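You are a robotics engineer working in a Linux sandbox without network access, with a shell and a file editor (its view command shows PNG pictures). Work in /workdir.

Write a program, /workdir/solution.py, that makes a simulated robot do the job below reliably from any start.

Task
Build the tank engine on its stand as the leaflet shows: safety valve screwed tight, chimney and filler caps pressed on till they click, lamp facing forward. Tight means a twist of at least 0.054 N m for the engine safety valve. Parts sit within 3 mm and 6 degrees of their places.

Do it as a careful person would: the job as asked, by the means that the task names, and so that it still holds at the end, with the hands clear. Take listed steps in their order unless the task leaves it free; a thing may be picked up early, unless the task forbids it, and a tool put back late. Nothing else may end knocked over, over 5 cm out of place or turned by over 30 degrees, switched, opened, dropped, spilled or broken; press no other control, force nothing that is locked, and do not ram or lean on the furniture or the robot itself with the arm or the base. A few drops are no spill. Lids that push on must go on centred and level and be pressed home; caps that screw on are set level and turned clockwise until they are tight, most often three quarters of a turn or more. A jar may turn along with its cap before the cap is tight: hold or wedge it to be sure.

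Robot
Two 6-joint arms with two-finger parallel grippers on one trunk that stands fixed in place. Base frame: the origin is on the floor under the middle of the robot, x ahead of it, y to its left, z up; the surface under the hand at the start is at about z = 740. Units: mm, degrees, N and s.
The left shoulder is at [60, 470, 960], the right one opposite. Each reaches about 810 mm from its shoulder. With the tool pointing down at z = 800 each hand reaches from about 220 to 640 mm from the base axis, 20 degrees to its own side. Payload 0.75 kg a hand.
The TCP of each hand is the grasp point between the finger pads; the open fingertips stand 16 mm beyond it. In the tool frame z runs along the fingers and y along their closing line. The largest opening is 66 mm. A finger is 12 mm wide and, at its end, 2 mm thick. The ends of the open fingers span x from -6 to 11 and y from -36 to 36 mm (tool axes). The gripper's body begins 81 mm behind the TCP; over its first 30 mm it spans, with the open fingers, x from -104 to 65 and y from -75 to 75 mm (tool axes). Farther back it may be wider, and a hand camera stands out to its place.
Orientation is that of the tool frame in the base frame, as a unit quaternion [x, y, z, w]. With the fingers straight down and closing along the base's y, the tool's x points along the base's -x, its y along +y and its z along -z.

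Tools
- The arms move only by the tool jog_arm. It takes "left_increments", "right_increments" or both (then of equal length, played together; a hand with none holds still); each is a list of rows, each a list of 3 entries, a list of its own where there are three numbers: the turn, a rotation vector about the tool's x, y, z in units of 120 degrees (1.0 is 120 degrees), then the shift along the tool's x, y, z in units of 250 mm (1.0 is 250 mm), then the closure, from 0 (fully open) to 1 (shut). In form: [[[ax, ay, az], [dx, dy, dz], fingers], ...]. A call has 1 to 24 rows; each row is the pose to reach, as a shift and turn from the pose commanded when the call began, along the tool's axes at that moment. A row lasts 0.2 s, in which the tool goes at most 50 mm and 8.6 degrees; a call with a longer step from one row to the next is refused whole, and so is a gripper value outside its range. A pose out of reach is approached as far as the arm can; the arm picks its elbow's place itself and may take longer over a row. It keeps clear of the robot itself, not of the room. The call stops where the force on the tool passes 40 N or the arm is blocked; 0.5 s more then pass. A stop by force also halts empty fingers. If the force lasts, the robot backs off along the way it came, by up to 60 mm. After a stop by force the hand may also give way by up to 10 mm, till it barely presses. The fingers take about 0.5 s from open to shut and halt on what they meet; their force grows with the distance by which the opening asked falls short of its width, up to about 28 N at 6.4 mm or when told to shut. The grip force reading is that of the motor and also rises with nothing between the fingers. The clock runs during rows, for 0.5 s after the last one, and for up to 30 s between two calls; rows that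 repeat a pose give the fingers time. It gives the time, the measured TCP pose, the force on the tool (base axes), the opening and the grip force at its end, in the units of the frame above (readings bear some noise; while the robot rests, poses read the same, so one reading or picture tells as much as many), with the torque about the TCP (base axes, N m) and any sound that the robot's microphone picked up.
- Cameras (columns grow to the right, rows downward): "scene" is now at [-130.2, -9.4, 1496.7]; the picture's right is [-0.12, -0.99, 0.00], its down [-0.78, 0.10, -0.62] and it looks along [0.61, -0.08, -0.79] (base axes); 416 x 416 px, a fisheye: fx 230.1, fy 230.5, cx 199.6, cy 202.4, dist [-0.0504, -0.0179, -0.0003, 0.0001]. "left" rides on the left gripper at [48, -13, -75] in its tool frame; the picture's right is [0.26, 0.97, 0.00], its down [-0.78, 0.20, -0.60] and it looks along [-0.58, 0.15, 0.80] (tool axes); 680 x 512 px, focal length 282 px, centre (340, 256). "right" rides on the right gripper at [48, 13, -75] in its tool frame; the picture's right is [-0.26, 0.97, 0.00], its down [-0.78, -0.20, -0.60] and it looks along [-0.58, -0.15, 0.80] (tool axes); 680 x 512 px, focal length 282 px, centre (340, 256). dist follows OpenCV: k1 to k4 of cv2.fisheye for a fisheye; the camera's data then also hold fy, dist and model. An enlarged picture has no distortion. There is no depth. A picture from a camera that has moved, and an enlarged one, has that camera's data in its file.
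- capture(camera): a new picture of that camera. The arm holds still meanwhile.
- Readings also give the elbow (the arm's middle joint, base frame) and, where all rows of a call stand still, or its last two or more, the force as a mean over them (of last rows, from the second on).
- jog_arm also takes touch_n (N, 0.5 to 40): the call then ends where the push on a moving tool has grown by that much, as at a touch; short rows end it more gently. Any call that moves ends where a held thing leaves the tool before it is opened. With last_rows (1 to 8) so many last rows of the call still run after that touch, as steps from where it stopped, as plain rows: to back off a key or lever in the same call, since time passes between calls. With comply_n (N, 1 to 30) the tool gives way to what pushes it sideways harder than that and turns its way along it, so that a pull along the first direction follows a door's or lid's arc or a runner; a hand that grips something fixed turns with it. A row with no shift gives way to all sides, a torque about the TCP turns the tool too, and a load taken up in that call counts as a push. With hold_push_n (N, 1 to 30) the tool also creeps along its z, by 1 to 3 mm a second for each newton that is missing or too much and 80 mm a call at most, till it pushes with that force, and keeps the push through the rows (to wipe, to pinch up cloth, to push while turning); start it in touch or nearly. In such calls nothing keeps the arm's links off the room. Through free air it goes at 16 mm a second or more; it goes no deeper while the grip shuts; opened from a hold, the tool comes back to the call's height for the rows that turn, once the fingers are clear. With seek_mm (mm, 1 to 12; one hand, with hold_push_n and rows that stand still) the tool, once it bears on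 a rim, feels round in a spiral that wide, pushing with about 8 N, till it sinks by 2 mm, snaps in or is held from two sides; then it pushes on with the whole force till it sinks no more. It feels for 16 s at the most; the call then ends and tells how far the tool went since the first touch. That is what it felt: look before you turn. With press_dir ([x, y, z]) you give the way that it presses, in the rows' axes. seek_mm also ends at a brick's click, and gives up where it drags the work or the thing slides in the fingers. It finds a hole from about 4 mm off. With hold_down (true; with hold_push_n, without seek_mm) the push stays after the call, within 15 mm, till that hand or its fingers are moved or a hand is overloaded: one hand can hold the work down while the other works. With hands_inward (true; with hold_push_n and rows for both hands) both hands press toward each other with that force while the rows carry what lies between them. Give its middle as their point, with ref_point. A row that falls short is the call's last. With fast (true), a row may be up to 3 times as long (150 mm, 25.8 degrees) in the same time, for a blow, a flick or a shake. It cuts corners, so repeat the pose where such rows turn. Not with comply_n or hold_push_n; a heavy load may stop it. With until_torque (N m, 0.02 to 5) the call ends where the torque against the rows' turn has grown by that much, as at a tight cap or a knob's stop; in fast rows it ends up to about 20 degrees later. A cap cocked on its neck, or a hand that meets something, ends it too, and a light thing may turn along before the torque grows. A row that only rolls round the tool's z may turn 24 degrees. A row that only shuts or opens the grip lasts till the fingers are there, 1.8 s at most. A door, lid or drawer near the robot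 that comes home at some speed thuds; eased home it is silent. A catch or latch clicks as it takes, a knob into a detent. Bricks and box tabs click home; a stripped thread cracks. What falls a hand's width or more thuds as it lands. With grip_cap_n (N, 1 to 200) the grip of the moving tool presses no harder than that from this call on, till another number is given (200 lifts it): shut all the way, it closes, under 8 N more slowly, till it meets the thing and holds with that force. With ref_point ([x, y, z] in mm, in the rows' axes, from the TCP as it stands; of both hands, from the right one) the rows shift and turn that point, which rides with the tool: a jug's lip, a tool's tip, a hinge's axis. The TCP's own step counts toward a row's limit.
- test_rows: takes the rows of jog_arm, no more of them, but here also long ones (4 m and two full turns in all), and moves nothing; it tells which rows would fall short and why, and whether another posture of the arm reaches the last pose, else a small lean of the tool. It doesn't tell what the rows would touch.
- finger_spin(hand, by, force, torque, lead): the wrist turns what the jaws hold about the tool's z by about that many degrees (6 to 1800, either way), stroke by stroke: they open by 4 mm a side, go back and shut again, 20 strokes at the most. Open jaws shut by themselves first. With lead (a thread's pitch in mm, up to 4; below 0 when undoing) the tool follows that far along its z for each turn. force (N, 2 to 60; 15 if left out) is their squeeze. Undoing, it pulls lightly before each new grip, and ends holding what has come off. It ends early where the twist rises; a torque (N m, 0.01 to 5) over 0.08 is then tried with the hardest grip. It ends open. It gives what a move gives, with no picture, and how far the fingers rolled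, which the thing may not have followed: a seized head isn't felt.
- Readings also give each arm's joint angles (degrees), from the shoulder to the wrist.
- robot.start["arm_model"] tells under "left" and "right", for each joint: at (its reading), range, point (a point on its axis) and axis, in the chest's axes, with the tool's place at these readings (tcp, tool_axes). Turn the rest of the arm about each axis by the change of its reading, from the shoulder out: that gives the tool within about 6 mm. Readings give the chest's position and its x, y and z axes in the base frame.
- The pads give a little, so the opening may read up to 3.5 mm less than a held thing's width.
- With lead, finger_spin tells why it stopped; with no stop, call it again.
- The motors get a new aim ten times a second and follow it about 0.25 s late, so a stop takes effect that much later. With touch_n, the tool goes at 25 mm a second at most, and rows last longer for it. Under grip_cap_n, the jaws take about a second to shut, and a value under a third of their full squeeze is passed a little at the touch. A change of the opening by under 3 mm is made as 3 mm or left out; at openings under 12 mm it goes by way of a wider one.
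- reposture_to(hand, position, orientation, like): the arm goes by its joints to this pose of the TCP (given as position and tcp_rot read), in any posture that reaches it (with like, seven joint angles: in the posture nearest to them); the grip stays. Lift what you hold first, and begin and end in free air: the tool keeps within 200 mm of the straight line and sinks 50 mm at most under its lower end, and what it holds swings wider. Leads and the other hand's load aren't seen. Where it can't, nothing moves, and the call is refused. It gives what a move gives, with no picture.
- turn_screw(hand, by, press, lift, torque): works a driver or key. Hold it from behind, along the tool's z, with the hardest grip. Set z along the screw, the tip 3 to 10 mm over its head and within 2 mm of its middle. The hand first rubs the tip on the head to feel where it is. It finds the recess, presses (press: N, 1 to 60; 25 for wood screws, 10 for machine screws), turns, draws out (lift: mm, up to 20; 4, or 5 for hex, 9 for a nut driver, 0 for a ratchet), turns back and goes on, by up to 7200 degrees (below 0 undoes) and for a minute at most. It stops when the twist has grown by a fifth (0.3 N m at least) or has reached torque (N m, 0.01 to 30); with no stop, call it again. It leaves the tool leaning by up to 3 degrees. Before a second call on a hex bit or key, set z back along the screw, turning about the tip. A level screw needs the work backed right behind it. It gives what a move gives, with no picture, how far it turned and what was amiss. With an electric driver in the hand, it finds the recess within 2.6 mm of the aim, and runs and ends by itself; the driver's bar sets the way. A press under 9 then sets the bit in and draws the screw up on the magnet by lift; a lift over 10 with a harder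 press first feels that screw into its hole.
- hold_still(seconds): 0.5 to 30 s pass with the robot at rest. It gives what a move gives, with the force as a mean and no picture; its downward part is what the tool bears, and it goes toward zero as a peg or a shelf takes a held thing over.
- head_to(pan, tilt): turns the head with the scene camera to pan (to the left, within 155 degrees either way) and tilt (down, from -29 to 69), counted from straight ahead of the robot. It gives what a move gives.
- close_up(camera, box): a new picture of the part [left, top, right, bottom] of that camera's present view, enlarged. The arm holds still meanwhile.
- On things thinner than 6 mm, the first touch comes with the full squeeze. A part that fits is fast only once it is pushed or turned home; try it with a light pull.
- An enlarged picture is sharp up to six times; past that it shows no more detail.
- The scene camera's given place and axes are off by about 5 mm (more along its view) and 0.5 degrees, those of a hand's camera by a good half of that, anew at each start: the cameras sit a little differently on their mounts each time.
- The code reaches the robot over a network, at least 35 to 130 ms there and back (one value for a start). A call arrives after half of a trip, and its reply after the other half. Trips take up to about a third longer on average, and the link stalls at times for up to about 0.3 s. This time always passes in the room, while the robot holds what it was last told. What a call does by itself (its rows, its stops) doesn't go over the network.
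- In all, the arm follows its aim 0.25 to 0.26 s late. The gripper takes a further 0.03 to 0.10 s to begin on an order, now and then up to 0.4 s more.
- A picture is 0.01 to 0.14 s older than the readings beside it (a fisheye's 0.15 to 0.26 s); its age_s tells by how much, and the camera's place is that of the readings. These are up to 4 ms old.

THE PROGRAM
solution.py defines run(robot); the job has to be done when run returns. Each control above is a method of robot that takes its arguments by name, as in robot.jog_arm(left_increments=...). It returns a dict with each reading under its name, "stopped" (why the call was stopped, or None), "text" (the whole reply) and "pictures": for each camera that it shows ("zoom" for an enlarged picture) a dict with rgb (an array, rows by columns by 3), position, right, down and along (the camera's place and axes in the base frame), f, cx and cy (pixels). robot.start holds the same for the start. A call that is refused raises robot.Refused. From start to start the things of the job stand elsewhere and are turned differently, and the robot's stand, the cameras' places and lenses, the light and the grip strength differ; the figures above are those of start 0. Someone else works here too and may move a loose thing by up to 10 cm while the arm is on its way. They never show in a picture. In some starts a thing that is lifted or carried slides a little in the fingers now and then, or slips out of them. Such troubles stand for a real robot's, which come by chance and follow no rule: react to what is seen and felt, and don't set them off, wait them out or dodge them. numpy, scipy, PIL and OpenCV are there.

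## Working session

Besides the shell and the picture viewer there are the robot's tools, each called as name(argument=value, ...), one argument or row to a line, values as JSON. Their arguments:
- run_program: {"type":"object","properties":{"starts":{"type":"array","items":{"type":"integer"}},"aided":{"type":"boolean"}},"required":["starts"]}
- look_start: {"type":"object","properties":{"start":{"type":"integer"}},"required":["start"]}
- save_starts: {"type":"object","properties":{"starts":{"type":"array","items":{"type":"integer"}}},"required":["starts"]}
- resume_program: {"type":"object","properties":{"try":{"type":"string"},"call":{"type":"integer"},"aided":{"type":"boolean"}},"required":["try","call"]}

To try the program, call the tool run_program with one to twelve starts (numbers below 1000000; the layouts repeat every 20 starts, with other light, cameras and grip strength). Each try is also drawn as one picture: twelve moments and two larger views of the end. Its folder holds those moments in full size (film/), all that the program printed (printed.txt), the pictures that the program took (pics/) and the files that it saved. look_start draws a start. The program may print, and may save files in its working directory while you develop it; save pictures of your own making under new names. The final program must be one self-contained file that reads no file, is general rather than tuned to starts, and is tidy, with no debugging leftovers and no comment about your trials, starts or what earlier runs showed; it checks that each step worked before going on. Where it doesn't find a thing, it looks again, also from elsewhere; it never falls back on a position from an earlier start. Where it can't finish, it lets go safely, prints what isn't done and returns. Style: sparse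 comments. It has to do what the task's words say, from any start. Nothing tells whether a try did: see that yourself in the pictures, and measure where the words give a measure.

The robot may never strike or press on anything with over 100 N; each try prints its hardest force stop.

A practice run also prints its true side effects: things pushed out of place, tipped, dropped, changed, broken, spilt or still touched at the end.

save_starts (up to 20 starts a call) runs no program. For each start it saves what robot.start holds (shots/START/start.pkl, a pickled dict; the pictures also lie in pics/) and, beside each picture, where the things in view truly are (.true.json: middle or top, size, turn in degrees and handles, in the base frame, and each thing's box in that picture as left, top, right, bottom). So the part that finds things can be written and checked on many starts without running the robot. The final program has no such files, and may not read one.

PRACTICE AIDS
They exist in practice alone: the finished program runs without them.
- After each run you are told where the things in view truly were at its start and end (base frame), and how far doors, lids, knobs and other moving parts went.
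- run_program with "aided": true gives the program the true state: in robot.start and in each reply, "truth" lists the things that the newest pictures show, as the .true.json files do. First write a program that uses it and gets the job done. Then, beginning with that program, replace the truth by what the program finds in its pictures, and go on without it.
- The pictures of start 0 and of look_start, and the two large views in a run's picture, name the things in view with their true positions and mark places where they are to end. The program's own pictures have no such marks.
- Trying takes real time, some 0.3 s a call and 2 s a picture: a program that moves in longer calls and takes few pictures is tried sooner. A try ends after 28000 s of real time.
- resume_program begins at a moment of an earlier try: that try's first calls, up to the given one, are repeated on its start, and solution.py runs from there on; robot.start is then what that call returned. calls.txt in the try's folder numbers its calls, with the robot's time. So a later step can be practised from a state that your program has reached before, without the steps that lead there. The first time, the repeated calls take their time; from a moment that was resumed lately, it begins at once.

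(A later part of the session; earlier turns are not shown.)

```bash
cd /workdir && cat src/h_plan.py src/i_build.py
```

```text
from g_scene import *


# ---------------------------------------------------------------- ways to hold a part

TIP = np.array([2.8, 0, 17.0])
Grasps = namedtuple("Grasps", "tool width cost")


def level_axis(degrees):
    return about("z", degrees)[:, 1]


def rolled_axis(degrees):
    return about("x", degrees)[:, 1]


def pinches(kind):
    """Where a part can be pinched: the middle, the closing line, the width there and a cost."""
    X, Y, Z = np.eye(3)
    turns, rolls = range(0, 180, 15), (0, -12, 12, -24, 24, -36, 36, -48, 48)
    return {
        "wheelset": [((0, 0, 0), X, 7, 0)],
        "chassis": [((x, s * 31, -1.5), Y, 30, 0) for x in (-12, 4, 20) for s in SIDES],
        "toolbox": [((0, 0, 9), Y, 15.5, 0), ((0, 0, 9), X, 30.5, 0.3), ((0, 0, 9), Z, 17.6, 1)],
        "tank": [((x, 0, 19), Y, 21, abs(x) / 25) for x in (-42, -28, -14, 0, 14, 28, 42)]
                + [((40, 0, 32.5), level_axis(a), 7.7, 8) for a in (45, 90, 135)] + [((0, 0, 14.5), Z, 29, 2)],
        "lamp": [((0, 0, 13), level_axis(a), 14, 0) for a in range(-45, 46, 15)] + [((1, 0, 13), X, 16.2, 1), ((0, 0, 12.5), Z, 25, 2)],
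        "smokebox": [((0, 0, 36), rolled_axis(a), 48, abs(a) / 30) for a in rolls]
                    + [((2, y, z), X, 39.5, 1) for y, z in ((0, 51), (11, 36), (-11, 36))]
                    + [((0, 0, 65.5), level_axis(a), 9.6, 3) for a in turns],
        "boiler": [((x, 0, 36), rolled_axis(a), 42, abs(x) / 20 + abs(a) / 30) for x in (-35, -5, 8, 36) for a in rolls]
                  + [((3, 0, 62), level_axis(a), 13, 3) for a in turns] + [((-33, 0, 61.5), level_axis(a), 16, 5) for a in turns],
        "valve": [((0, 0, 14), Y, 16, 0), ((0, 0, 18), Y, 16, 0.3), ((0, 0, 8.5), Z, 30.6, 2)],
        "sand dome": [((0, 0, 9), Y, 20.8, 0)],
        "steam dome": [((0, 0, 11), Y, 24.9, 0)],
        "bunker": [((0, y, 25), X, 18.5, abs(y) / 25) for y in (-16, 0, 16)] + [((0, 0, 22), Y, 60, 1.5)],
        "gas tank": [((0, 0, z), Y, 25.5, abs(z - 26) / 25) for z in (18, 26, 33)],
        "cab": [((0, y, z), X, 45, abs(y) / 25) for y, z in ((0, 74), (0, 58), (-9, 74), (9, 74), (-30, 45), (30, 45))]
               + [((x, s * 42.75, 79), Y, 2.5, 4) for x in (-9, 0, 9) for s in SIDES]
               + [((s * 21.25, 0, 77), X, 2.5, 3) for s in SIDES],
        "roof": [((0, 0, 20), X, 17.8, 0), ((0, 0, 20), Y, 17.8, 0.3)] + [((0, y, 10), X, 53, 1 + abs(y) / 25) for y in (-20, 0, 20)],
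        "cap": [((0, 0, 6.5), Y, 15, 0), ((0, 0, 8.5), Y, 15, 0.6), ((0, 0, 6.1), Z, 12.3, 2)],
        "chimney": [((0, 0, z), Y, 15.5, abs(z - 26) / 20) for z in (16, 24, 31)] + [((0, 0, 44), Y, 21.6, 2), ((0, 0, 24), Z, 48, 3)],
    }[kind]


@cache
def grasps(kind):
    """Poses of the tool in a part's frame at which the pads, and nothing else, meet the part."""
    part, found = Body(kind, SHAPES[kind], np.eye(4)), []
    for middle, axis, width, cost in pinches(kind):
        x = unit(np.cross(axis, UP if abs(axis[2]) < 0.9 else [1, 0, 0]))
        flips = [axis] if kind in ROUND and not axis[2] else [axis, -axis]
        leans = np.arange(-180, 180, 7.5)
        if kind == "wheelset" or kind in ROUND and axis[2]:
            leans = leans[np.abs(leans) < (16 if kind == "wheelset" else 6)]
        for y in flips:
            z = rot(np.multiply.outer(leans, axis)) @ np.cross(x, -axis)
            R = np.stack([np.cross(y, z), np.broadcast_to(y, z.shape), z], -1)
            for bite in (5.5, 3) if kind in ("cap", "boiler", "roof", "valve", "chimney", "lamp", "smokebox", "tank") else (5.5,):
                T = frame(R, middle + bite * z - R @ TIP)
                T = T[hand_gaps(T, width + 2.4, [part], 3.0) > -0.6] if width < 63 else T
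                T = T[pad_gaps(T, width, part) > -0.7]
                found += [(pose, width, cost + 0.6 * (bite < 5)) for pose in T]
    return Grasps(*map(np.array, zip(*found)))


def pad_gaps(T, width, part):
    points = hand_points(T, width)[:, HAND_POINTS[:, 2] > -12]
    return gaps(points, np.zeros(points.shape[1]), [part], 3.0)


# ---------------------------------------------------------------- plans to bring a part to its place

Leg = namedtuple("Leg", "cost arm grasp width spare source target final")
PICK_SPARE, DROP_SPARE, REGRASP = 11, 5, 4
HAVENS = np.array([(340, 0), (400, 130), (400, -130), (420, 330), (420, -330), (560, 260), (560, -260)])
CELL = 4


def strain(arm, T, rise):
    """How awkward tool poses are for an arm, also when raised; infinite where it can't take them."""
    cost = (angle(T[..., :3, 2], -UP) / 45) ** 2 + (angle(T[..., :3, :3] @ arm.camera.local[:3, 2], -UP) / 70) ** 2
    for q in (arm.joints(T), arm.joints(shift(0, 0, rise) @ T)):
        room = np.minimum(q - Q_LOW, Q_HIGH - q)
        cost = cost + np.where(room.min(-1) > 0, np.sum(np.maximum(1 - room / [5, 10, 16, 15, 12, 10], 0) ** 2, -1), np.inf)
    wrist = (T[..., :3, 3] - WRIST * T[..., :3, 2] - SHOULDER[arm.hand])[..., :2]
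    return np.where(norm(wrist) > 200, cost, np.inf)


def crowding(gap):
    return np.where(gap > 0.3, 3 * np.maximum(1 - gap / 4, 0) ** 2 + 0.5 * np.maximum(1 - gap / 12, 0), np.inf)


def stances(kind):
    """Poses, on a top at height 0, in which a part may be put down on its way."""
    turns, heights = rests(SHAPES[kind])
    if kind == "wheelset":
        return [shift(0, 0, 21)]
    poses = [] if kind == "valve" else [shift(0, 0, -SHAPES[kind].low[2])]
    ups = turns[np.argmin(np.abs(turns[:, 2, 2])), 2:] if kind in ROUND else np.vstack([np.eye(3)[:2], -np.eye(3)[:2]])
    for up in () if kind in ("chassis", "roof") else ups:
        k = np.argmax(turns[:, 2] @ up)
        if angle(turns[k, 2], up) < 16:
            poses.append(frame(turns[k], heights[k] * UP - turns[k] @ SHAPES[kind].middle))
    return poses


def floor_plan(scene, obstacles):
    """Cells of the board and the table, with their distance from any thing and from any edge."""
    low, size = np.array([-620, -200]), (110, 310)
    taken, edges = np.zeros(size, np.uint8), np.ones(size, np.uint8)

    def outline(corners):
        return cv2.convexHull(np.int32(np.round((corners[:, :2] - low) / CELL)))

    for body in obstacles:
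        corners = apply(inv(scene.bench.T) @ body.T, body.shape.corners)
        if body.kind in ("table", "board"):
            cv2.polylines(edges, [outline(corners)], True, 0)
        else:
            for piece in np.split(corners, body.shape.first_corner[1:]):
                cv2.fillConvexPoly(taken, outline(piece), 1)
    x, y = np.meshgrid(low[0] + CELL * np.arange(size[1]), low[1] + CELL * np.arange(size[0]))
    level = np.where((np.abs(x) < 380) & (np.abs(y - 45) < 155), 0, -9)
    return np.stack([x, y, level], -1), [CELL * cv2.distanceTransform(free, cv2.DIST_L2, 5) for free in (1 - taken, edges)]


class Planner:
    """Finds the cheapest chain of picks and put-downs, by either arm, that ends at a part's seat.

    Ghosts are the parts that will be on the engine by the time this one is due."""

    def __init__(self, scene, part, seat, rise, ghosts=(), ignored=()):
        self.scene, self.part, self.seat, self.rise = scene, part, seat, rise
        self.twins = symmetries(part.kind, 48)
        self.obstacles, self.ghosts = scene.obstacles(part, *ignored), list(ghosts)
        self.holder = next((arm for arm in scene.arms if arm.load is part), None)
        self.grasps = grasps(part.kind)
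        if self.holder:
            held = inv(part.local)[None], [self.holder.width], [np.inf]
            self.grasps = Grasps(*map(np.concatenate, zip(self.grasps, held)))

    def holds(self, pose, spare, rise, obstacles, wanted=True):
        """For each arm and grasp: the least cost of it on the part at a pose, and the twin of that pose that gives it."""
        tool, width, _ = self.grasps
        poses = pose @ self.twins
        T = poses[None] @ tool[:, None]
        steep = (T[..., 2, 2] < -0.25) & np.reshape(wanted, (-1, 1))
        cost = np.full((2,) + steep.shape, np.inf)
        for k, arm in enumerate(self.scene.arms):
            cost[k, steep] = strain(arm, T[steep], rise)
        able = np.isfinite(cost).any(0)
        cost[:, able] += crowding(hand_gaps(T[able], np.minimum(width + spare, OPEN)[np.nonzero(able)[0]], obstacles, 12.0))
        return cost.min(2), poses[cost.argmin(2)]

    def picks(self, obstacles, shunned=()):
        """For each arm and grasp: the least cost of picking the part up, the pose that it's taken for, and the spare opening.

        Where no good grasp is in reach, the pads may twist a light part into one."""
        part, found = self.part, []
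        tries = [(0, PICK_SPARE, 0), (0, 5, 1.5)] + [(s * a, PICK_SPARE + a / 3, 2 + a / 8) for a in (12, 24, 36) for s in SIDES]
        for twist, spare, toll in tries[:2 if part.kind == "chassis" else None]:
            if found and min(cost.min() for cost, *_ in found) < toll + 1.5:
                break
            cost, poses = self.holds(turned(part.T, about("z", twist), part.middle), spare, 15, obstacles)
            k, g = np.nonzero(np.isfinite(cost))
            T = poses[k, g] @ self.grasps.tool[g]
            if twist:
                cost[k, g] += crowding(hand_gaps(T, np.minimum(self.grasps.width[g] + spare, OPEN), [part], 4.0))
            for arm, failed in shunned:
                cost[k, g] += 5 * (k == self.scene.arms.index(arm)) * (np.sum(T[:, :3, :3] * failed[:3, :3], (1, 2)) > 2.9)
            found.append((cost + toll + self.grasps.cost, poses, np.full(cost.shape, spare)))
        costs, poses, spares = map(np.array, zip(*found))
        best = (costs.argmin(0), *np.indices(costs.shape[1:]))
        return costs[best], poses[best], spares[best]

    def stages(self):
        """Poses for putting the part down, with the cost of each arm and grasp there, heeding only the top below."""
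        scene, (tool, width, _) = self.scene, self.grasps
        floor = Body("board", SHAPES["board"], np.eye(4))
        cells, (room, inland) = floor_plan(scene, self.obstacles + self.ghosts)
        places = apply(scene.bench.T, cells)
        remote = norm(places[None, ..., :2] - HAVENS[:, None, None])
        for stance in stances(self.part.kind):
            upright = self.part.kind in ROUND and stance[2, 2] > 0.99
            local = (stance @ self.twins)[None] @ tool[:, None]
            cost = np.full(local.shape[:2], np.inf)
            steep = local[..., 2, 2] < -0.5
            cost[steep] = crowding(hand_gaps(local[steep], np.minimum(width + PICK_SPARE, OPEN)[np.nonzero(steep)[0]], [floor], 12.0))
            g, s = np.nonzero(np.isfinite(cost))
            for yaw in frame(about("z", np.arange(0, 1 if upright else 360, 20))) if len(g) else ():
                foot = np.round(apply(yaw @ stance, hull_corners(self.part.shape))[:, :2] / CELL).astype(np.int32)
                middle = np.abs(foot).max()
                kernel = cv2.fillConvexPoly(np.zeros((2 * middle + 1,) * 2, np.uint8), cv2.convexHull(foot + middle), 1)
                clear, level = (cv2.erode(x, kernel, borderValue=0) for x in (room, inland))
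                worth = np.where((clear > 10) & (level > 6), np.minimum(clear, 55) + np.minimum(level, 20), -np.inf) - 0.25 * remote
                for k in {np.argmax(w) for w in worth if np.isfinite(w.max())}:
                    pose = scene.bench.T @ shift(cells.reshape(-1, 3)[k]) @ yaw
                    costs = np.full((2, len(tool)), np.inf)
                    for row, arm in zip(costs, scene.arms):
                        np.minimum.at(row, g, strain(arm, pose @ local[g, s], 15) + cost[g, s])
                    yield pose @ stance, costs + max(1 - clear.ravel()[k] / 40, 0)

    def first_leg(self, shunned=(), early=False):
        """What to do next with the part, or None; early, it only goes to where it can be fetched from later."""
        scene, grasp, later = self.scene, self.grasps, self.obstacles + self.ghosts
        if self.holder:
            first = np.full((2, len(grasp.tool)), np.inf)
            first[scene.arms.index(self.holder), -1] = 0
            sources, spares = np.broadcast_to(self.part.T, first.shape + (4, 4)), np.full(first.shape, PICK_SPARE)
        else:
            first, sources, spares = self.picks(self.obstacles, shunned)

        def leg(entry, targets, rest, final):
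            k, g = np.unravel_index((first + entry).argmin(), first.shape)
            return Leg(first[k, g] + entry[k, g] + rest, scene.arms[k], grasp.tool[g], grasp.width[g], spares[k, g],
                       sources[k, g], targets[k, g], final)

        last, targets = self.holds(self.seat, DROP_SPARE, self.rise, later)
        best = leg(last, targets, np.inf if early else 0, True)
        stages = list(self.stages()) if best.cost > (20 if self.holder else 9) and np.isfinite(first).any() else []
        costs, checked = np.array([cost for _, cost in stages]), {}
        for _ in range(25 if stages else 0):
            onward = last
            for _ in range(3):
                rest = (costs + grasp.cost + onward).min((1, 2)) + REGRASP
                onward = np.minimum(last, (costs + rest[:, None, None]).min(0))
            total = (first + costs).min((1, 2)) + rest
            i = total.argmin()
            if not total[i] < best.cost:
                break
            if i in checked:
                best = leg(costs[i], checked[i], rest[i], False)
                break
            costs[i], checked[i] = self.holds(stages[i][0], PICK_SPARE, 15, later, np.isfinite(costs[i]).any(0))
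        return best if np.isfinite(best.cost) else None
from h_plan import *


# ---------------------------------------------------------------- building

# A seat: the kind of part, what it goes on and where, and the way down to it as (forward, up) from there.
Seat = namedtuple("Seat", "kind on place way")
PINS = ((0, 11), (0, 4), (0, 0.7))
SEATS = {
    "front wheelset": Seat("wheelset", "stand", (45, 0, 35), ((0, 10), (0, 4), (0, 0.5))),
    "rear wheelset": Seat("wheelset", "stand", (-45, 0, 35), ((0, 10), (0, 4), (0, 0.5))),
    "chassis": Seat("chassis", "stand", (0, 0, 61), ((0, 34), (0, 26), (0, 18), (0, 9), (0, 1))),
    "toolbox": Seat("toolbox", "chassis", (83, 36, 0), PINS),
    "right tank": Seat("tank", "chassis", (0.5, -34.5, 0), PINS),
    "left tank": Seat("tank", "chassis", (0.5, 34.5, 0), PINS),
    "lamp": Seat("lamp", "chassis", (111, 0, 0), PINS),
    "smokebox": Seat("smokebox", "chassis", (79, 0, 0), PINS),
    "boiler": Seat("boiler", "chassis", (3, 0, 0), ((-3, 52), (-3, 36), (-2, 24), (-0.3, 15), (0, 9), *PINS[1:])),
    "safety valve": Seat("valve", "boiler", (-33, 0, 65.5), ((0, 10.5), (0, 5), (0, 3))),
    "sand dome": Seat("sand dome", "boiler", (37, 0, 58), ((0, 13), (0, 6), (0, 1))),
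    "steam dome": Seat("steam dome", "boiler", (3, 0, 58), ((0, 13), (0, 6), (0, 1))),
    "bunker": Seat("bunker", "chassis", (-110.5, 0, 0), PINS),
    "gas tank": Seat("gas tank", "chassis", (-77.5, 0, 0), PINS),
    "cab": Seat("cab", "chassis", (-77.5, 0, 0), ((-2, 63), (-2, 53), (0, 45), (0.3, 35), (0, 22), *PINS)),
    "roof": Seat("roof", "cab", (0, 0, 77.8), ((0, 10), (0, 3.5), (0, 0.7))),
    "right filler cap": Seat("cap", "right tank", (40, 0, 29), ((0, 11), (0, 5), (0, 3))),
    "left filler cap": Seat("cap", "left tank", (40, 0, 29), ((0, 11), (0, 5), (0, 3))),
    "chimney": Seat("chimney", "smokebox", (0, 0, 61), ((0, 14), (0, 7), (0, 4))),
}


class Builder:
    def __init__(self, robot):
        self.scene, self.fitted = Scene(robot), {}

    def seat_pose(self, name):
        seat = SEATS[name]
        if name == "chassis" and "rear wheelset" in self.fitted:
            front, rear = (self.fitted[end + " wheelset"].local[:3, 3] for end in ("front", "rear"))
            return self.scene.bench.T @ frame(swing([1, 0, 0], (front - rear) * [1, 1, 0]),
                                              [*(front + rear)[:2] / 2, seat.place[2]])
        below = self.fitted[seat.on].T if seat.on in self.fitted else self.seat_pose(seat.on)
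        return below @ shift(seat.place)

    def planner(self, part, name, ignored=()):
        names = list(SEATS)
        ghosts = [Body(SEATS[n].kind, SHAPES[SEATS[n].kind], self.seat_pose(n)) for n in names[:names.index(name)]
                  if n not in self.fitted]
        way = SEATS[name].way
        return Planner(self.scene, part, self.seat_pose(name) @ shift(0, 0, way[-1][1]), way[0][1] + 5, ghosts, ignored)

    # ---- taking hold and letting go

    def way_out(self, T, opening, length):
        """The freest straight way for the empty hand from a pose."""
        sideways = unit(UP - T[:3, 1] * T[2, 1])
        ways = unit(between(sideways, -T[:3, 2], 4))
        ways = np.vstack([sideways, ways])
        poses = frame(p=ways[:, None] * np.linspace(3, length, 8)[:, None]) @ T
        room = hand_gaps(poses.reshape(-1, 4, 4), opening, self.scene.obstacles(), 8.0).reshape(len(ways), -1)
        return ways[np.argmax(room.min(1) + room.mean(1) + 0.3 * np.arange(len(ways)) / len(ways))]

    def pick(self, part, leg):
        """Takes hold of a part as a leg has it; False if the part turns out to lie otherwise."""
        scene, arm = self.scene, leg.arm
        arm.opening, assumed = min(leg.width + leg.spare, OPEN), part.T
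        grasp = leg.source @ leg.grasp
        way = self.way_out(grasp, arm.opening, HOVER)
        scene.travel(arm, shift(HOVER * way) @ grasp)
        if not scene.examine(arm, part):
            raise Setback(f"the {part.kind} isn't where it was")
        if not alike(part.kind, part.T, assumed, 4, 5):
            return False
        grasp = part.T @ inv(assumed) @ grasp
        arm.move(shift(16 * way) @ grasp, pace=20)
        arm.settle(shift(7 * way) @ grasp, -way, PAD[None], 0.9)
        arm.creep(grasp, PAD)
        before = arm.tool.T
        arm.grip(0)
        if abs(arm.width + 1 - leg.width) > 4:
            arm.grip(leg.width + leg.spare)
            arm.move(shift(HOVER * way) @ grasp, pace=15)
            raise Setback(f"the fingers missed the {part.kind}")
        slack = inv(before) @ grasp
        part.carrier, arm.load = arm.tool, part
        part.local = shift(slack[0, 3], 0, slack[2, 3]) @ inv(leg.grasp)
        arm.move(shift(0, 0, 18) @ arm.tool.T, pace=8)
        self.check_load(arm)
        return True

    def check_load(self, arm):
        part = arm.load
        if not self.scene.look_at_load(arm) and arm.width < 1.5:
            self.unload(arm)
            self.scene.loose.remove(part)
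            raise Setback(f"the {part.kind} slipped out")

    def unload(self, arm):
        part, T = arm.load, arm.load.T
        part.carrier, part.local, arm.load = None, T, None

    def release(self, arm):
        """Opens as far as there is room and draws the hand away."""
        openings = np.minimum(arm.width + np.arange(DROP_SPARE, 18, 2), OPEN)
        room = hand_gaps(np.array([arm.tool.T] * len(openings)), openings, self.scene.obstacles())
        arm.grip(openings[np.argmax(np.minimum(room + 1, (openings - arm.width) / 2))])
        self.unload(arm)
        way, T = self.way_out(arm.tool.T, arm.opening, HOVER), arm.tool.T
        arm.move(shift(HOVER * way) @ T, pace=9)

    def put_down(self, part, leg):
        arm = leg.arm
        self.scene.travel(arm, shift(0, 0, 14) @ leg.target @ inv(part.local))
        self.check_load(arm)
        goal = nearest_twin(part.kind, leg.target, part.T) @ inv(part.local)
        arm.move(shift(0, 0, 18) @ goal, shift(0, 0, 5) @ goal, pace=8)
        arm.creep(shift(0, 0, 0.3) @ goal, PAD, pace=2.5)
        self.release(arm)

    # ---- putting a part on the engine

    def insert(self, part, name, leg):
        scene, arm, seat = self.scene, leg.arm, SEATS[name]
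        twin = frame((inv(self.seat_pose(name)) @ leg.target)[:3, :3])

        def tool_at(forward, up):
            return self.seat_pose(name) @ shift(forward, 0, up) @ twin @ inv(part.local)

        forward, up = seat.way[0]
        scene.travel(arm, tool_at(forward, up + 8))
        self.check_load(arm)
        span = 0 if part.kind in (*ROUND, "lamp") else 0.6 * part.shape.high * [1, 1, 0]
        feet = apply(part.local, np.array([[1], [-1]]) * span + [0, 0, part.shape.low[2]] * np.array(part.kind != "wheelset"))
        arm.settle(tool_at(forward, up), -UP, feet, 0.45)
        for point in seat.way[1:]:
            arm.creep(tool_at(*point), feet.mean(0), pace=2.5)
            if (part.T[2, 3] - self.seat_pose(name)[2, 3]) - point[1] > 2:
                arm.move(tool_at(forward, up + 8), pace=8)
                raise Setback(f"the {name} didn't go down")
        self.release(arm)

    def seated(self, arm, part, name):
        """Looks whether a part has come to rest in its seat; if so, it belongs to the engine."""
        scene, seat = self.scene, self.seat_pose(name)
        view = scene.look(arm)
        near = arm.close_up(view, part)
        part.T = nearest_twin(part.kind, seat, part.T)
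        fit([near], [part], {part: leeway(2, 3)}, scene.things(part), (4, 2, 1))
        if not alike(part.kind, part.T, seat, 4.5, 4):
            return False
        T, part.carrier = nearest_twin(part.kind, part.T, seat), self.fitted[SEATS[name].on]
        part.T, self.fitted[name] = T, part
        scene.loose.remove(part)
        scene.built.append(part)
        return True

    def bring(self, name):
        scene, kind = self.scene, SEATS[name].kind
        for _ in range(10):
            try:
                held = [arm.load for arm in scene.arms if arm.load]
                parts = held or [part for part in scene.loose if part.kind == kind]
                if not parts:
                    scene.find_parts(scene.overview(), 2)
                    continue
                plans = [(leg, part) for part in parts if (leg := self.planner(part, name).first_leg())]
                if not plans:
                    raise Setback(f"no way to bring the {name} to its place")
                leg, part = min(plans, key=lambda plan: plan[0].cost)
                if not held:
                    self.pick(part, leg)
                elif not leg.final:
                    self.put_down(part, leg)
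                else:
                    self.insert(part, name, leg)
                    if self.seated(leg.arm, part, name):
                        return True
            except Setback as setback:
                print(setback)
        return False

    def build(self):
        scene = self.scene
        scene.find_parts(scene.find_fixtures(), 2)
        self.fitted["stand"] = scene.bench
        for arm in scene.arms:
            scene.calibrate(arm)
        for name in SEATS:
            if not self.bring(name):
                break
        for arm in scene.arms:
            scene.park(arm)


HOVER = 42
```

```bash
cd /workdir && cat dev/dv.py dev/hook.py dev/show.py dev/replay.py dev/plan.py dev/det.py
```

```text
import sys,pickle,time,json,glob,os
os.environ['OMP_NUM_THREADS']=os.environ['OPENBLAS_NUM_THREADS']='1'
sys.path.insert(0,'/workdir/src')
from d_vision import *
np.set_printoptions(linewidth=200,suppress=True,precision=2)
NAMES={'wheelset':'wheelset','engine chassis':'chassis','side tank':'tank','smokebox':'smokebox','engine boiler':'boiler','gas tank':'gas tank','engine cab':'cab','coal bunker':'bunker','cab roof':'roof','steam dome':'steam dome','sand dome':'sand dome','head lamp':'lamp','footplate toolbox':'toolbox','engine safety valve':'valve','engine chimney':'chimney','filler cap':'cap'}
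def campose(pic): return frame(Rotation.from_matrix(np.array([pic[k] for k in('right','down','along')]).T).as_matrix(),pic['position'])
def mkview(pic,cam,screens=()): return View(pic['rgb'],pic['f'],(pic['cx'],pic['cy']),cam,screens)
def hand_bodies(h,width=66,T=np.eye(4)):
    tool=Body('palm',SHAPES['palm'],T); cam=Camera(camera_mount(h),tool)
    F=[Body('finger',SHAPES['finger'],shift(0,width/2,0),tool),Body('finger',SHAPES['other finger'],shift(0,-width/2,0),tool)]
    return tool,cam,F
def draw(view,bodies,others=(),scale=1,crop=None,match=True,count=900,gamma=.75,size=None):
    im=view.levels[0]; o=np.zeros(2)
    if crop is not None:
        uv=view.project(apply(crop.T,crop.shape.corners)); c=(uv.min(0)+uv.max(0))/2; r=(uv.max(0)-uv.min(0)).max()*.6+4
        o=c-r; scale=size/(2*r)
        im=cv2.warpAffine(im,np.array([[scale,0,-(o[0]-.5)*scale-.5],[0,scale,-(o[1]-.5)*scale-.5]]),(size,size),flags=cv2.INTER_CUBIC)
    elif scale!=1: im=cv2.resize(im,None,fx=scale,fy=scale,interpolation=cv2.INTER_CUBIC)
    im=(255*(im/255.)**gamma).astype(np.uint8).copy()
    for l in outlines([view],bodies,others,1,count):
        b=l.edges.match(np.zeros(len(l.points)),.8)[1]
        for (u,v),w in zip((view.project(l.points)-o)*scale-.5,b):
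            if abs(u)<5000 and abs(v)<5000: cv2.circle(im,(int(u*8),int(v*8)),8,(0,255,255) if w>.5 else (255,0,255),-1,cv2.LINE_AA,3)
    return im
def save(im,f='/workdir/v/a.png'): cv2.imwrite(f,im[:,:,::-1])
def grid(ims,cols,labels=None):
    h=max(i.shape[0] for i in ims); w=max(i.shape[1] for i in ims); ims=[np.pad(i,((0,h-i.shape[0]),(0,w-i.shape[1]),(0,0))) for i in ims]
    for i,t in zip(ims,labels or []): cv2.putText(i,str(t),(3,14),0,.5,(255,255,0),1,cv2.LINE_AA)
    while len(ims)%cols: ims.append(ims[0]*0)
    return np.vstack([np.hstack(ims[i:i+cols]) for i in range(0,len(ims),cols)])
def truths(L):
    T={}
    for l in L:
        t=l.get('truth') or []
        for x in (t['things'] if isinstance(t,dict) else t):
            if x['name'] in NAMES: T.setdefault((NAMES[x['name']],*np.round(np.array(x['centre'][:2])/8).tolist()),x)
    return list(T.values())
def truth_body(x,az=0):
    k=NAMES[x['name']]; s=SHAPES[k]; R=about('z',x['yaw']+180)
    if k!='wheelset' and x['tilt']>1: R=rot(x['tilt']*np.array([np.cos(np.radians(az)),np.sin(np.radians(az)),0]))@R
    return Body(k,s,frame(R,np.array(x['centre'])-R@s.middle))
def support(views,seen,others=(),count=200):
    L=outlines(views,seen,others,1.2,count)
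    return sum(l.borne_out(1.5) for l in L)/max(1e-9,sum(l.spacing.sum() for l in L))
def watchdog(seconds):
    import faulthandler; faulthandler.dump_traceback_later(seconds,exit=True,file=open('watchdog.txt','w'))
LOG=[]
def experiment(seconds):
    def wrap(f):
        def run(robot):
            import traceback; watchdog(seconds)
            try: f(robot)
            except Exception: print(traceback.format_exc()[-900:])
            finally: pickle.dump(LOG,open('log.pkl','wb'))
        return run
    return wrap
"""logging wrappers for development runs"""
import sys; sys.path.insert(0,'/workdir/dev')
from dv import *
import i_build, g_scene, f_arm, e_search, h_plan
from i_build import *
class Spy:
    def __init__(s,robot,n=0): s.r=robot; s.n=n; s.start=robot.start; s.Refused=robot.Refused; s.truth={}; s.t=0; s.texts=[]
    def __getattr__(s,name):
        f=getattr(s.r,name)
        def call(**k):
            s.n+=1; r=f(**k); s.t=r.get('time_s',s.t); t=r.get('truth') or []
            s.seen=t['things'] if isinstance(t,dict) else t
            if r.get('sound') or r.get('stopped'): say('   !',name,r.get('sound'),r.get('stopped'))
            if name not in('capture','close_up'): s.texts.append((s.n,r['text']))
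            return r
        return call
G={}
def say(*a):
    print('%d %.0fs'%(G['spy'].n,G['spy'].t),*[np.round(x,1).tolist() if isinstance(x,np.ndarray) else '%.2f'%x if isinstance(x,float) else x for x in a],file=G['f'],flush=True)
def wrap(cls,name,after,before=None):
    f=getattr(cls,name)
    def g(*a,**k):
        b=before(*a,**k) if before else None; r=f(*a,**k); after(r,b,*a,**k); return r
    setattr(cls,name,g)
def snap(tag,view,bodies,others):
    os.makedirs('o',exist_ok=True); im=draw(view,bodies,others,count=400)
    cv2.imwrite('o/%04d_%s.jpg'%(G['spy'].n,tag.replace(' ','')),im[:,:,::-1],[1,88])
def state(B):
    spy=B.scene.robot; holders=[B.scene]+B.scene.arms
    for h in holders: h.robot=None
    keep=[(a.picture,a.reply) for a in B.scene.arms]
    for a in B.scene.arms: a.picture=None; a.reply={k:v for k,v in a.reply.items() if k!='pictures'}
    import io; buf=io.BytesIO(); P=pickle.Pickler(buf); ids={id(v):k for k,v in SHAPES.items()}
    P.persistent_id=lambda o: ids.get(id(o)); P.dump(B)
    for h in holders: h.robot=spy
    for a,(p,r) in zip(B.scene.arms,keep): a.picture,a.reply=p,r
    return buf.getvalue()
def restore(data,robot=None):
    import io; U=pickle.Unpickler(io.BytesIO(data) if isinstance(data,bytes) else open(data,'rb')); U.persistent_load=SHAPES.get; B=U.load()
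    for h in [B.scene]+B.scene.arms: h.robot=robot
    return B
def keep(B,tag):
    os.makedirs('s',exist_ok=True); open('s/%04d_%s.pkl'%(G['spy'].n,tag.replace(' ','')),'wb').write(state(B))
def truth_of(part):
    X=[x for x in getattr(G['spy'],'seen',[]) if NAMES.get(x['name'])==part.kind]
    if not X: return ''
    x=min(X,key=lambda x:norm(part.middle-x['centre'])); return 'truth-me %s t%s y%s'%((x['centre']-part.middle).round(1).tolist(),x['tilt'],x['yaw'])
def install(robot,n=0):
    spy=G['spy']=Spy(robot,n); G['f']=open('trace.txt','w'); i_build.print=lambda *a:say('>>>',*a)
    def rec(r,b,arm,*a,**k): G['view']=r
    wrap(Arm,'close_up',rec)
    def looked(r,b,S,arm,*a,**k):
        G['view']=r; d=offset(arm.tool,b)
        if norm(d[:3])>.8 or norm(d[3:])>.3: say('   look',arm.hand,d)
        snap('look',r,[S.bench]+S.built+S.loose+arm.fingers,[]); keep(G['B'],'look')
    wrap(Scene,'look',looked,lambda S,arm,*a,**k:arm.tool.T)
    def ex(tag):
        def after(r,b,S,arm,part=None,*a,**k):
            part,T=b; v=G['view']; e=evidence([v],part,S.things(part)); R=np.kron(np.eye(2),arm.tool.T[:3,:3].T if tag=='load' else np.eye(3))
            say(' ',tag,part.kind,r,'m %.2f sh %.2f'%e[1:],R@offset(part,T if tag!='load' else arm.tool.T@T),'w',arm.width,truth_of(part)); snap(tag+'_'+part.kind,v,[part],S.things(part))
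        return after
    wrap(Scene,'examine',ex('exam'),lambda S,arm,part,*a,**k:(part,part.T)); wrap(Scene,'look_at_load',ex('load'),lambda S,arm,*a,**k:(arm.load,arm.load.local))
    def seated(r,b,B,arm,part,name):
        v=G['view']; e=evidence([v],part,B.scene.things(part)); d=inv(B.seat_pose(name))@nearest_twin(part.kind,part.T,B.seat_pose(name))
        say('SEATED' if r else 'NOT SEATED',name,'m %.2f'%e.match,d[:3,3],rotvec(d[:3,:3]),truth_of(part),'cpu %.0f'%time.process_time()); snap('seat_'+name,v,[part],B.scene.things(part)); keep(B,'after_'+name)
    wrap(Builder,'seated',seated)
    def leg(r,b,P,*a,**k):
        say(' plan',P.part.kind,*(('none',) if r is None else (r.arm.hand,'cost',r.cost,'final' if r.final else 'stage %s'%r.target[:3,3].round(),'tilts %.0f %.0f'%(angle((r.source@r.grasp)[:3,2],-UP),angle((r.target@r.grasp)[:3,2],-UP)),'w',float(r.width))),'%.1fs'%(time.process_time()-b))
    wrap(Planner,'first_leg',leg,lambda *a,**k:time.process_time())
    wrap(Arm,'settle',lambda r,b,arm,*a,**k:say('   settle',r,'calls',spy.n-b),lambda *a,**k:spy.n)
    wrap(Arm,'creep',lambda r,b,arm,T,p,*a,**k:say('    creep',apply(arm.tool.T,p)-apply(T,p),rotvec(arm.tool.T[:3,:3]@T[:3,:3].T)))
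    wrap(Scene,'find_parts',lambda r,b,S,v,*a,**k:(say('parts missing',S.missing()),snap('parts',v,[S.bench]+S.loose,[])))
    return spy
import sys,glob,cv2,numpy as np
run=glob.glob('/workdir/runs/%03d_start%s'%(int(sys.argv[1]),sys.argv[2]))[0]; ims=[]
for a in sys.argv[3:]:
    for f in sorted(glob.glob(run+'/o/%s*.jpg'%(a.zfill(4) if a.isdigit() else '*'+a))):
        im=cv2.imread(f); s=min(680/im.shape[1],512/im.shape[0]) if im.shape[1]<1500 else 1; im=cv2.resize(im,None,fx=s,fy=s,interpolation=cv2.INTER_AREA); cv2.putText(im,f.split('/')[-1][:-4],(4,16),0,.55,(0,255,255),2); ims.append(im)
h=max(i.shape[0] for i in ims); w=max(i.shape[1] for i in ims); ims=[np.pad(i,((0,h-i.shape[0]),(0,w-i.shape[1]),(0,0))) for i in ims]; c=1 if w>1500 else min(len(ims),2 if len(ims)==4 else 3)
while len(ims)%c: ims.append(ims[0]*0)
cv2.imwrite('/workdir/v/a.png',np.vstack([np.hstack(ims[i:i+c]) for i in range(0,len(ims),c)]))
from hook import *
import re
def rundir(r,s): return glob.glob('/workdir/runs/%03d_start%s'%(int(r),s))[0]
@cache
def picmap(d):
    F=sorted((f for f in glob.glob(d+'/pics/*.json') if not os.path.basename(f).startswith('000') and 'true' not in f),key=lambda f:int(os.path.basename(f).split('_')[0]))
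    N=[int(l.split()[0]) for l in open(d+'/calls.txt') if 'capture' in l or 'close_up' in l]
    return dict(zip(N[::-1],F[::-1]))
def picture(d,n):
    f=picmap(d)[n]; p=json.load(open(f)); p['rgb']=cv2.imread(f[:-4]+'png')[:,:,::-1].copy(); p['name']=f.split('_')[-1][:-5]; return p
def looks(r,s):
    d=rundir(r,s)
    for f in sorted(glob.glob(d+'/s/*_look.pkl')):
        n=int(os.path.basename(f)[:4]); B=restore(f); p=picture(d,n); arm=B.scene.arms[HANDS.index(p['name'])]; arm.picture=p
        yield n,B,arm,view_of(p,arm.camera,arm.fingers)
def zoomed(d,n,arm):
    z=picture(d,n); c=Camera(frame((inv(pose_of(arm.picture))@pose_of(z))[:3,:3]),arm.camera); c.balance=arm.camera.balance; return view_of(z,c,arm.fingers)
import sys; sys.path.insert(0,'/workdir/dev')
from reg import *
from h_plan import *
SE=[("wheelset",(45,0,-26)),("wheelset",(-45,0,-26)),("chassis",(0,0,0)),("toolbox",(83,36,0)),("tank",(.5,-34.5,0)),("tank",(.5,34.5,0)),
("lamp",(111,0,0)),("smokebox",(79,0,0)),("boiler",(3,0,0)),("valve",(-30,0,65.5)),("sand dome",(40,0,58)),("steam dome",(6,0,58)),
("bunker",(-110.5,0,0)),("gas tank",(-77.5,0,0)),("cab",(-77.5,0,0)),("roof",(-77.5,0,77.8)),("cap",(40.5,-34.5,32)),("cap",(40.5,34.5,32)),("chimney",(79,0,61))]
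class Fake: pass
def mkscene(s):
    r=Fake(); r.start=pickle.load(open(f'/workdir/shots/{s}/start.pkl','rb')); S=Scene(r)
    R=pickle.load(open(f'/workdir/dev/reg/{s}.pkl','rb')); B=[Body(k,SHAPES[k],T) for k,T in R['B']]
    S.bench=B[0]; S.table=Body('table',SHAPES['table'],S.bench.T); S.floors=[S.table]+[Body(k,SHAPES[k],S.bench.T) for k in('board','fixtures')]
    S.leaflet=Body('leaflet',SHAPES['leaflet'],S.bench.T@frame(about('z',-90),[0,-210,-9])); S.loose=B[1:]
    for b in S.loose: b.T=shift(0,0,-np.clip(gap_below(b,[S.bench,S.table]),-5,5))@b.T
    return S
def desc(leg): return '%s%.0f/%.0f/%.0f'%(leg.arm.hand[0].upper(),leg.cost,angle((leg.source@leg.grasp)[:3,2],-UP),angle((leg.target@leg.grasp)[:3,2],-UP))
if __name__=='__main__':
  t0=time.process_time(); print({k:len(grasps(k).tool) for k in KIT},time.process_time()-t0)
  for s in map(int,sys.argv[1:]):
    S=mkscene(s); msg=''; t0=time.process_time(); G=[Body(k,SHAPES[k],S.bench.T@shift(0,0,61)@shift(*p)) for k,p in SE]
    todo=list(S.loose); parts=[]
    for g in G:
        p=next((b for b in todo if b.kind==g.kind),None); parts.append(p)
        if p: todo.remove(p)
    for i,p in list(enumerate(parts))[::-1]:
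        if p is None or i<3 or apply(inv(S.bench.T),p.middle)[1]>-30: continue
        pl=Planner(S,p,G[i].T,25,G[:i],parts[:i]); c=pl.picks(pl.obstacles+pl.ghosts)[0].min()
        if c>5 and c>pl.picks(pl.obstacles)[0].min()+1.5:
            leg=Planner(S,p,G[i].T,25,G[:i]).first_leg(early=True); msg+=' [%s %.0f %s]'%(p.kind,c,desc(leg) if leg else 'STUCK')
            if leg: p.T=leg.target
    for part,g in zip(parts,G):
        k=g.kind
        if not part: S.built.append(g); continue
        m=''
        for n in range(5):
            leg=Planner(S,part,g.T,25).first_leg()
            if not leg: m+='FAIL'; break
            part.T=leg.target; m+=desc(leg)+','
            if leg.final: break
        if not leg or n or leg.cost>7: msg+=' '+k+':'+m
        part.T=g.T; S.loose.remove(part); S.built.append(part)
    print(s,S.bench.T[:2,3].round(),'%.0fs'%(time.process_time()-t0),msg,flush=True)
import sys; sys.path.insert(0,'/workdir/dev')
from reg import *
from e_search import *
def survey(s):
    log=sorted(glob.glob(f'/workdir/runs/01[012]_start{s}/log.pkl'))[-1]; L=pickle.load(open(log,'rb')); T=truths(L); t0=time.process_time()
    cam=Camera(campose(L[0]['pic'])); tiles=[mkview(l['pic'],cam) for l in L if l['tag']=='tile']
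    v=mosaic(tiles,cam,1200,np.array([-.95,-.36]),np.array([.85,.38]))
    r=L[0]['r']; v.screens=[Body('shroud',SHAPES['shroud'],frame(Rotation.from_quat(r[h+'_tcp_rot']).as_matrix(),r[h+'_position'])) for h in HANDS]
    bench=find_bench(v,749); table=Body('table',SHAPES['table'],bench.T); grounds=[bench,table]
    c=Canvas(v,grounds,2); leaf=find_leaflet(c,bench); c.add(leaf); others=grounds+[leaf]; t1=time.process_time()
    def allowed(p):
        b=apply(inv(bench.T),p); return (abs(b[:,0])<630)&(b[:,1]<250)&(b[:,1]>-400)
    out=[]
    for k,n in KIT.items():
        for _ in range(n):
            F=search(c,k,others,grounds,allowed); e,b=F[0] if F else (Evidence(0,0,0),None)
            if b is not None and e.match>.6 and e.total>0: others.append(b); c.add(b)
            out.append((k,e,b))
    return v,bench,others,out,T,(t1-t0,time.process_time()-t1)
if __name__=='__main__':
  ims=[]
  for s in map(int,sys.argv[1:]):
    v,bench,others,out,T,dt=survey(s); msg=''; x0=np.array([round(bench.T[0,3]/10)*10,0,0]); ms=[]
    W=frame(about('z',90),[round((bench.T[0,3]-30)/50)*50+30,round((bench.T[1,3]-20)/50)*50+20,749])@inv(bench.T)
    for k,e,b in out:
        X=[x for x in T if NAMES[x['name']]==k]; tag='%s(%.0f %.2f %.2f)'%(k,*e)
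        if b not in others: msg+=' MISS:'+tag; continue
        ms.append(e.match)
        if not X: msg+=' ?'+tag; continue
        x=min(X,key=lambda x:norm(apply(W,b.middle)-x['centre'])); err=norm(apply(W,b.middle)-x['centre']); tilt=angle(b.T[:3,2],UP)
        dy=(heading(W@b.T)-x['yaw'])%360-180; dy=0 if k in ROUND or x['tilt']>30 else (dy+90)%180-90 if k in TWO_WAY+('wheelset',) else dy
        if k=='wheelset': dy=0
        if err>4 or (k!='wheelset' and abs(tilt-x['tilt'])>10) or abs(dy)>10: msg+=' BAD:%s d%.0f t%.0f/%.0f y%.0f'%(tag,err,tilt,x['tilt'],dy)
    print(s,'t %.1f %.1f'%dt,'min %.2f'%min(ms),msg,flush=True)
    ims.append(draw(v,others[:1]+others[2:],count=500)[:,250:1950])
  if len(ims)<3: save(np.vstack(ims))
```

```bash
cd /workdir && grep -v creep runs/022_start0/trace.txt | cut -c1-220 | tail -42; ls runs/022_start0/o | tr '\n' ' '
```

```text
71 92s  plan wheelset right cost 0.19 final tilts 12 12 w 6.20 0.0s
74 93s   load wheelset True m 0.70 sh 0.59 [-0.1, -0.0, 0.1, 0.3, -0.3, -0.0] w 6.20 truth-me [-8.8, 6.9, 0.3] t3 y90.0
80 102s    settle 1.26 calls 6
86 108s SEATED front wheelset m 0.68 [-2.5, -0.6, 0.1] [0.2, -0.1, -0.3] truth-me [-9.6, 4.8, 0.8] t8 y90.0 cpu 11
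86 108s  plan wheelset right cost 1.55 final tilts 36 15 w 7.00 0.1s
88 111s    look right [0.1, 3.9, 0.7, 0.0, -0.1, -0.0]
89 111s   exam wheelset True m 0.79 sh 0.79 [0.2, -0.2, 0.9, -0.4, 0.6, -0.2] w 18.30 truth-me [-10.6, 1.9, -0.0] t3 y-90.0
92 116s    settle 0.79 calls 2
96 120s    look right [0.2, 0.7, 0.4, -0.0, 0.0, 0.0]
97 120s   load wheelset True m 0.75 sh 0.61 [-0.7, -0.1, 0.0, 0.2, 0.9, -0.4] w 6.20 truth-me [-11.0, 1.6, 0.3] t4 y-90.0
97 120s  plan wheelset right cost 0.21 final tilts 34 14 w 6.20 0.0s
99 124s    look right [-0.9, 3.1, 0.4, -0.0, -0.2, 0.1]
100 124s   load wheelset True m 0.72 sh 0.60 [0.0, 0.0, -0.1, -0.8, 0.1, -0.1] w 6.20 truth-me [-9.1, 2.3, 0.5] t35 y-90.0
102 127s    settle 0.22 calls 2
107 133s    look right [-0.4, 0.9, 0.4, 0.0, -0.1, 0.0]
108 133s SEATED rear wheelset m 0.80 [-0.3, -0.1, -0.4] [-0.2, -0.1, -0.1] truth-me [-8.6, 2.7, 1.3] t34 y-90.0 cpu 12
108 133s  plan chassis right cost 0.40 final tilts 8 8 w 30.00 0.0s
111 142s    look right [-0.6, 0.8, 0.4, 0.0, 0.1, -0.1]
111 142s   exam chassis True m 0.84 sh 0.52 [0.0, -0.0, 0.3, -0.5, -0.0, -0.3] w 41.20 truth-me [-9.1, 1.6, 0.6] t0 y-94.0
114 147s    settle 0.64 calls 2
118 151s   load chassis True m 0.85 sh 0.42 [-1.5, -0.6, 2.3, 1.5, -5.9, -0.1] w 29.80 truth-me [-9.4, 2.1, 0.7] t7 y-93.0
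118 151s  plan chassis right cost 0.20 final tilts 7 14 w 29.80 0.0s
120 154s   load chassis True m 0.84 sh 0.46 [-2.9, -0.7, 2.9, 2.9, -8.0, 0.9] w 29.80 truth-me [-9.6, 2.9, 0.3] t9 y-90.0
125 162s    ! jog_arm None stopped in row 4 (right hand): the held thing left the tool; the commanded pose is now the measured one
125 162s >>> the right arm stopped: stopped in row 4 (right hand): the held thing left the tool; the commanded pose is now the measured one
125 162s  plan chassis right cost 0.28 final tilts 23 22 w 0.00 0.0s
127 163s    look right [0.5, 0.1, 0.8, -0.0, -0.0, -0.0]
127 163s   load chassis False m 0.50 sh 0.36 [-3.0, 2.3, 20.9, 10.7, -3.2, 5.1] w 0.00 truth-me [-17.0, -0.8, -17.9] t35 y-90.0
127 163s >>> the chassis slipped out
140 168s parts missing []
140 168s  plan chassis right cost 1.89 final tilts 45 30 w 30.00 0.0s
140 168s >>> no free way for the hand
140 168s  plan chassis right cost 1.89 final tilts 45 30 w 30.00 0.0s
140 168s >>> no free way for the hand
140 168s  plan chassis right cost 1.89 final tilts 45 30 w 30.00 0.0s
140 168s >>> no free way for the hand
140 168s  plan chassis right cost 1.89 final tilts 45 30 w 30.00 0.0s
140 168s >>> no free way for the hand
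140 168s  plan chassis right cost 1.89 final tilts 45 30 w 30.00 0.0s
140 168s >>> no free way for the hand
140 168s  plan chassis right cost 1.89 final tilts 45 30 w 30.00 0.0s
140 168s >>> no free way for the hand
0014_parts.jpg 0016_look.jpg 0018_look.jpg 0020_look.jpg 0023_look.jpg 0025_look.jpg 0027_look.jpg 0029_look.jpg 0030_exam_wheelset.jpg 0037_look.jpg 0038_load_wheelset.jpg 0041_look.jpg 0042_load_wheelset.jpg 0053_look.jpg 0054_load_wheelset.jpg 0061_look.jpg 0062_load_wheelset.jpg 0073_look.jpg 0074_load_wheelset.jpg 0085_look.jpg 0086_seat_frontwheelset.jpg 0088_look.jpg 0089_exam_wheelset.jpg 0096_look.jpg 0097_load_wheelset.jpg 0099_look.jpg 0100_load_wheelset.jpg 0107_look.jpg 0108_seat_rearwheelset.jpg 0111_exam_chassis.jpg 0111_look.jpg 0118_load_chassis.jpg 0118_look.jpg 0120_load_chassis.jpg 0120_look.jpg 0127_load_chassis.jpg 0127_look.jpg 0140_parts.jpg 
```

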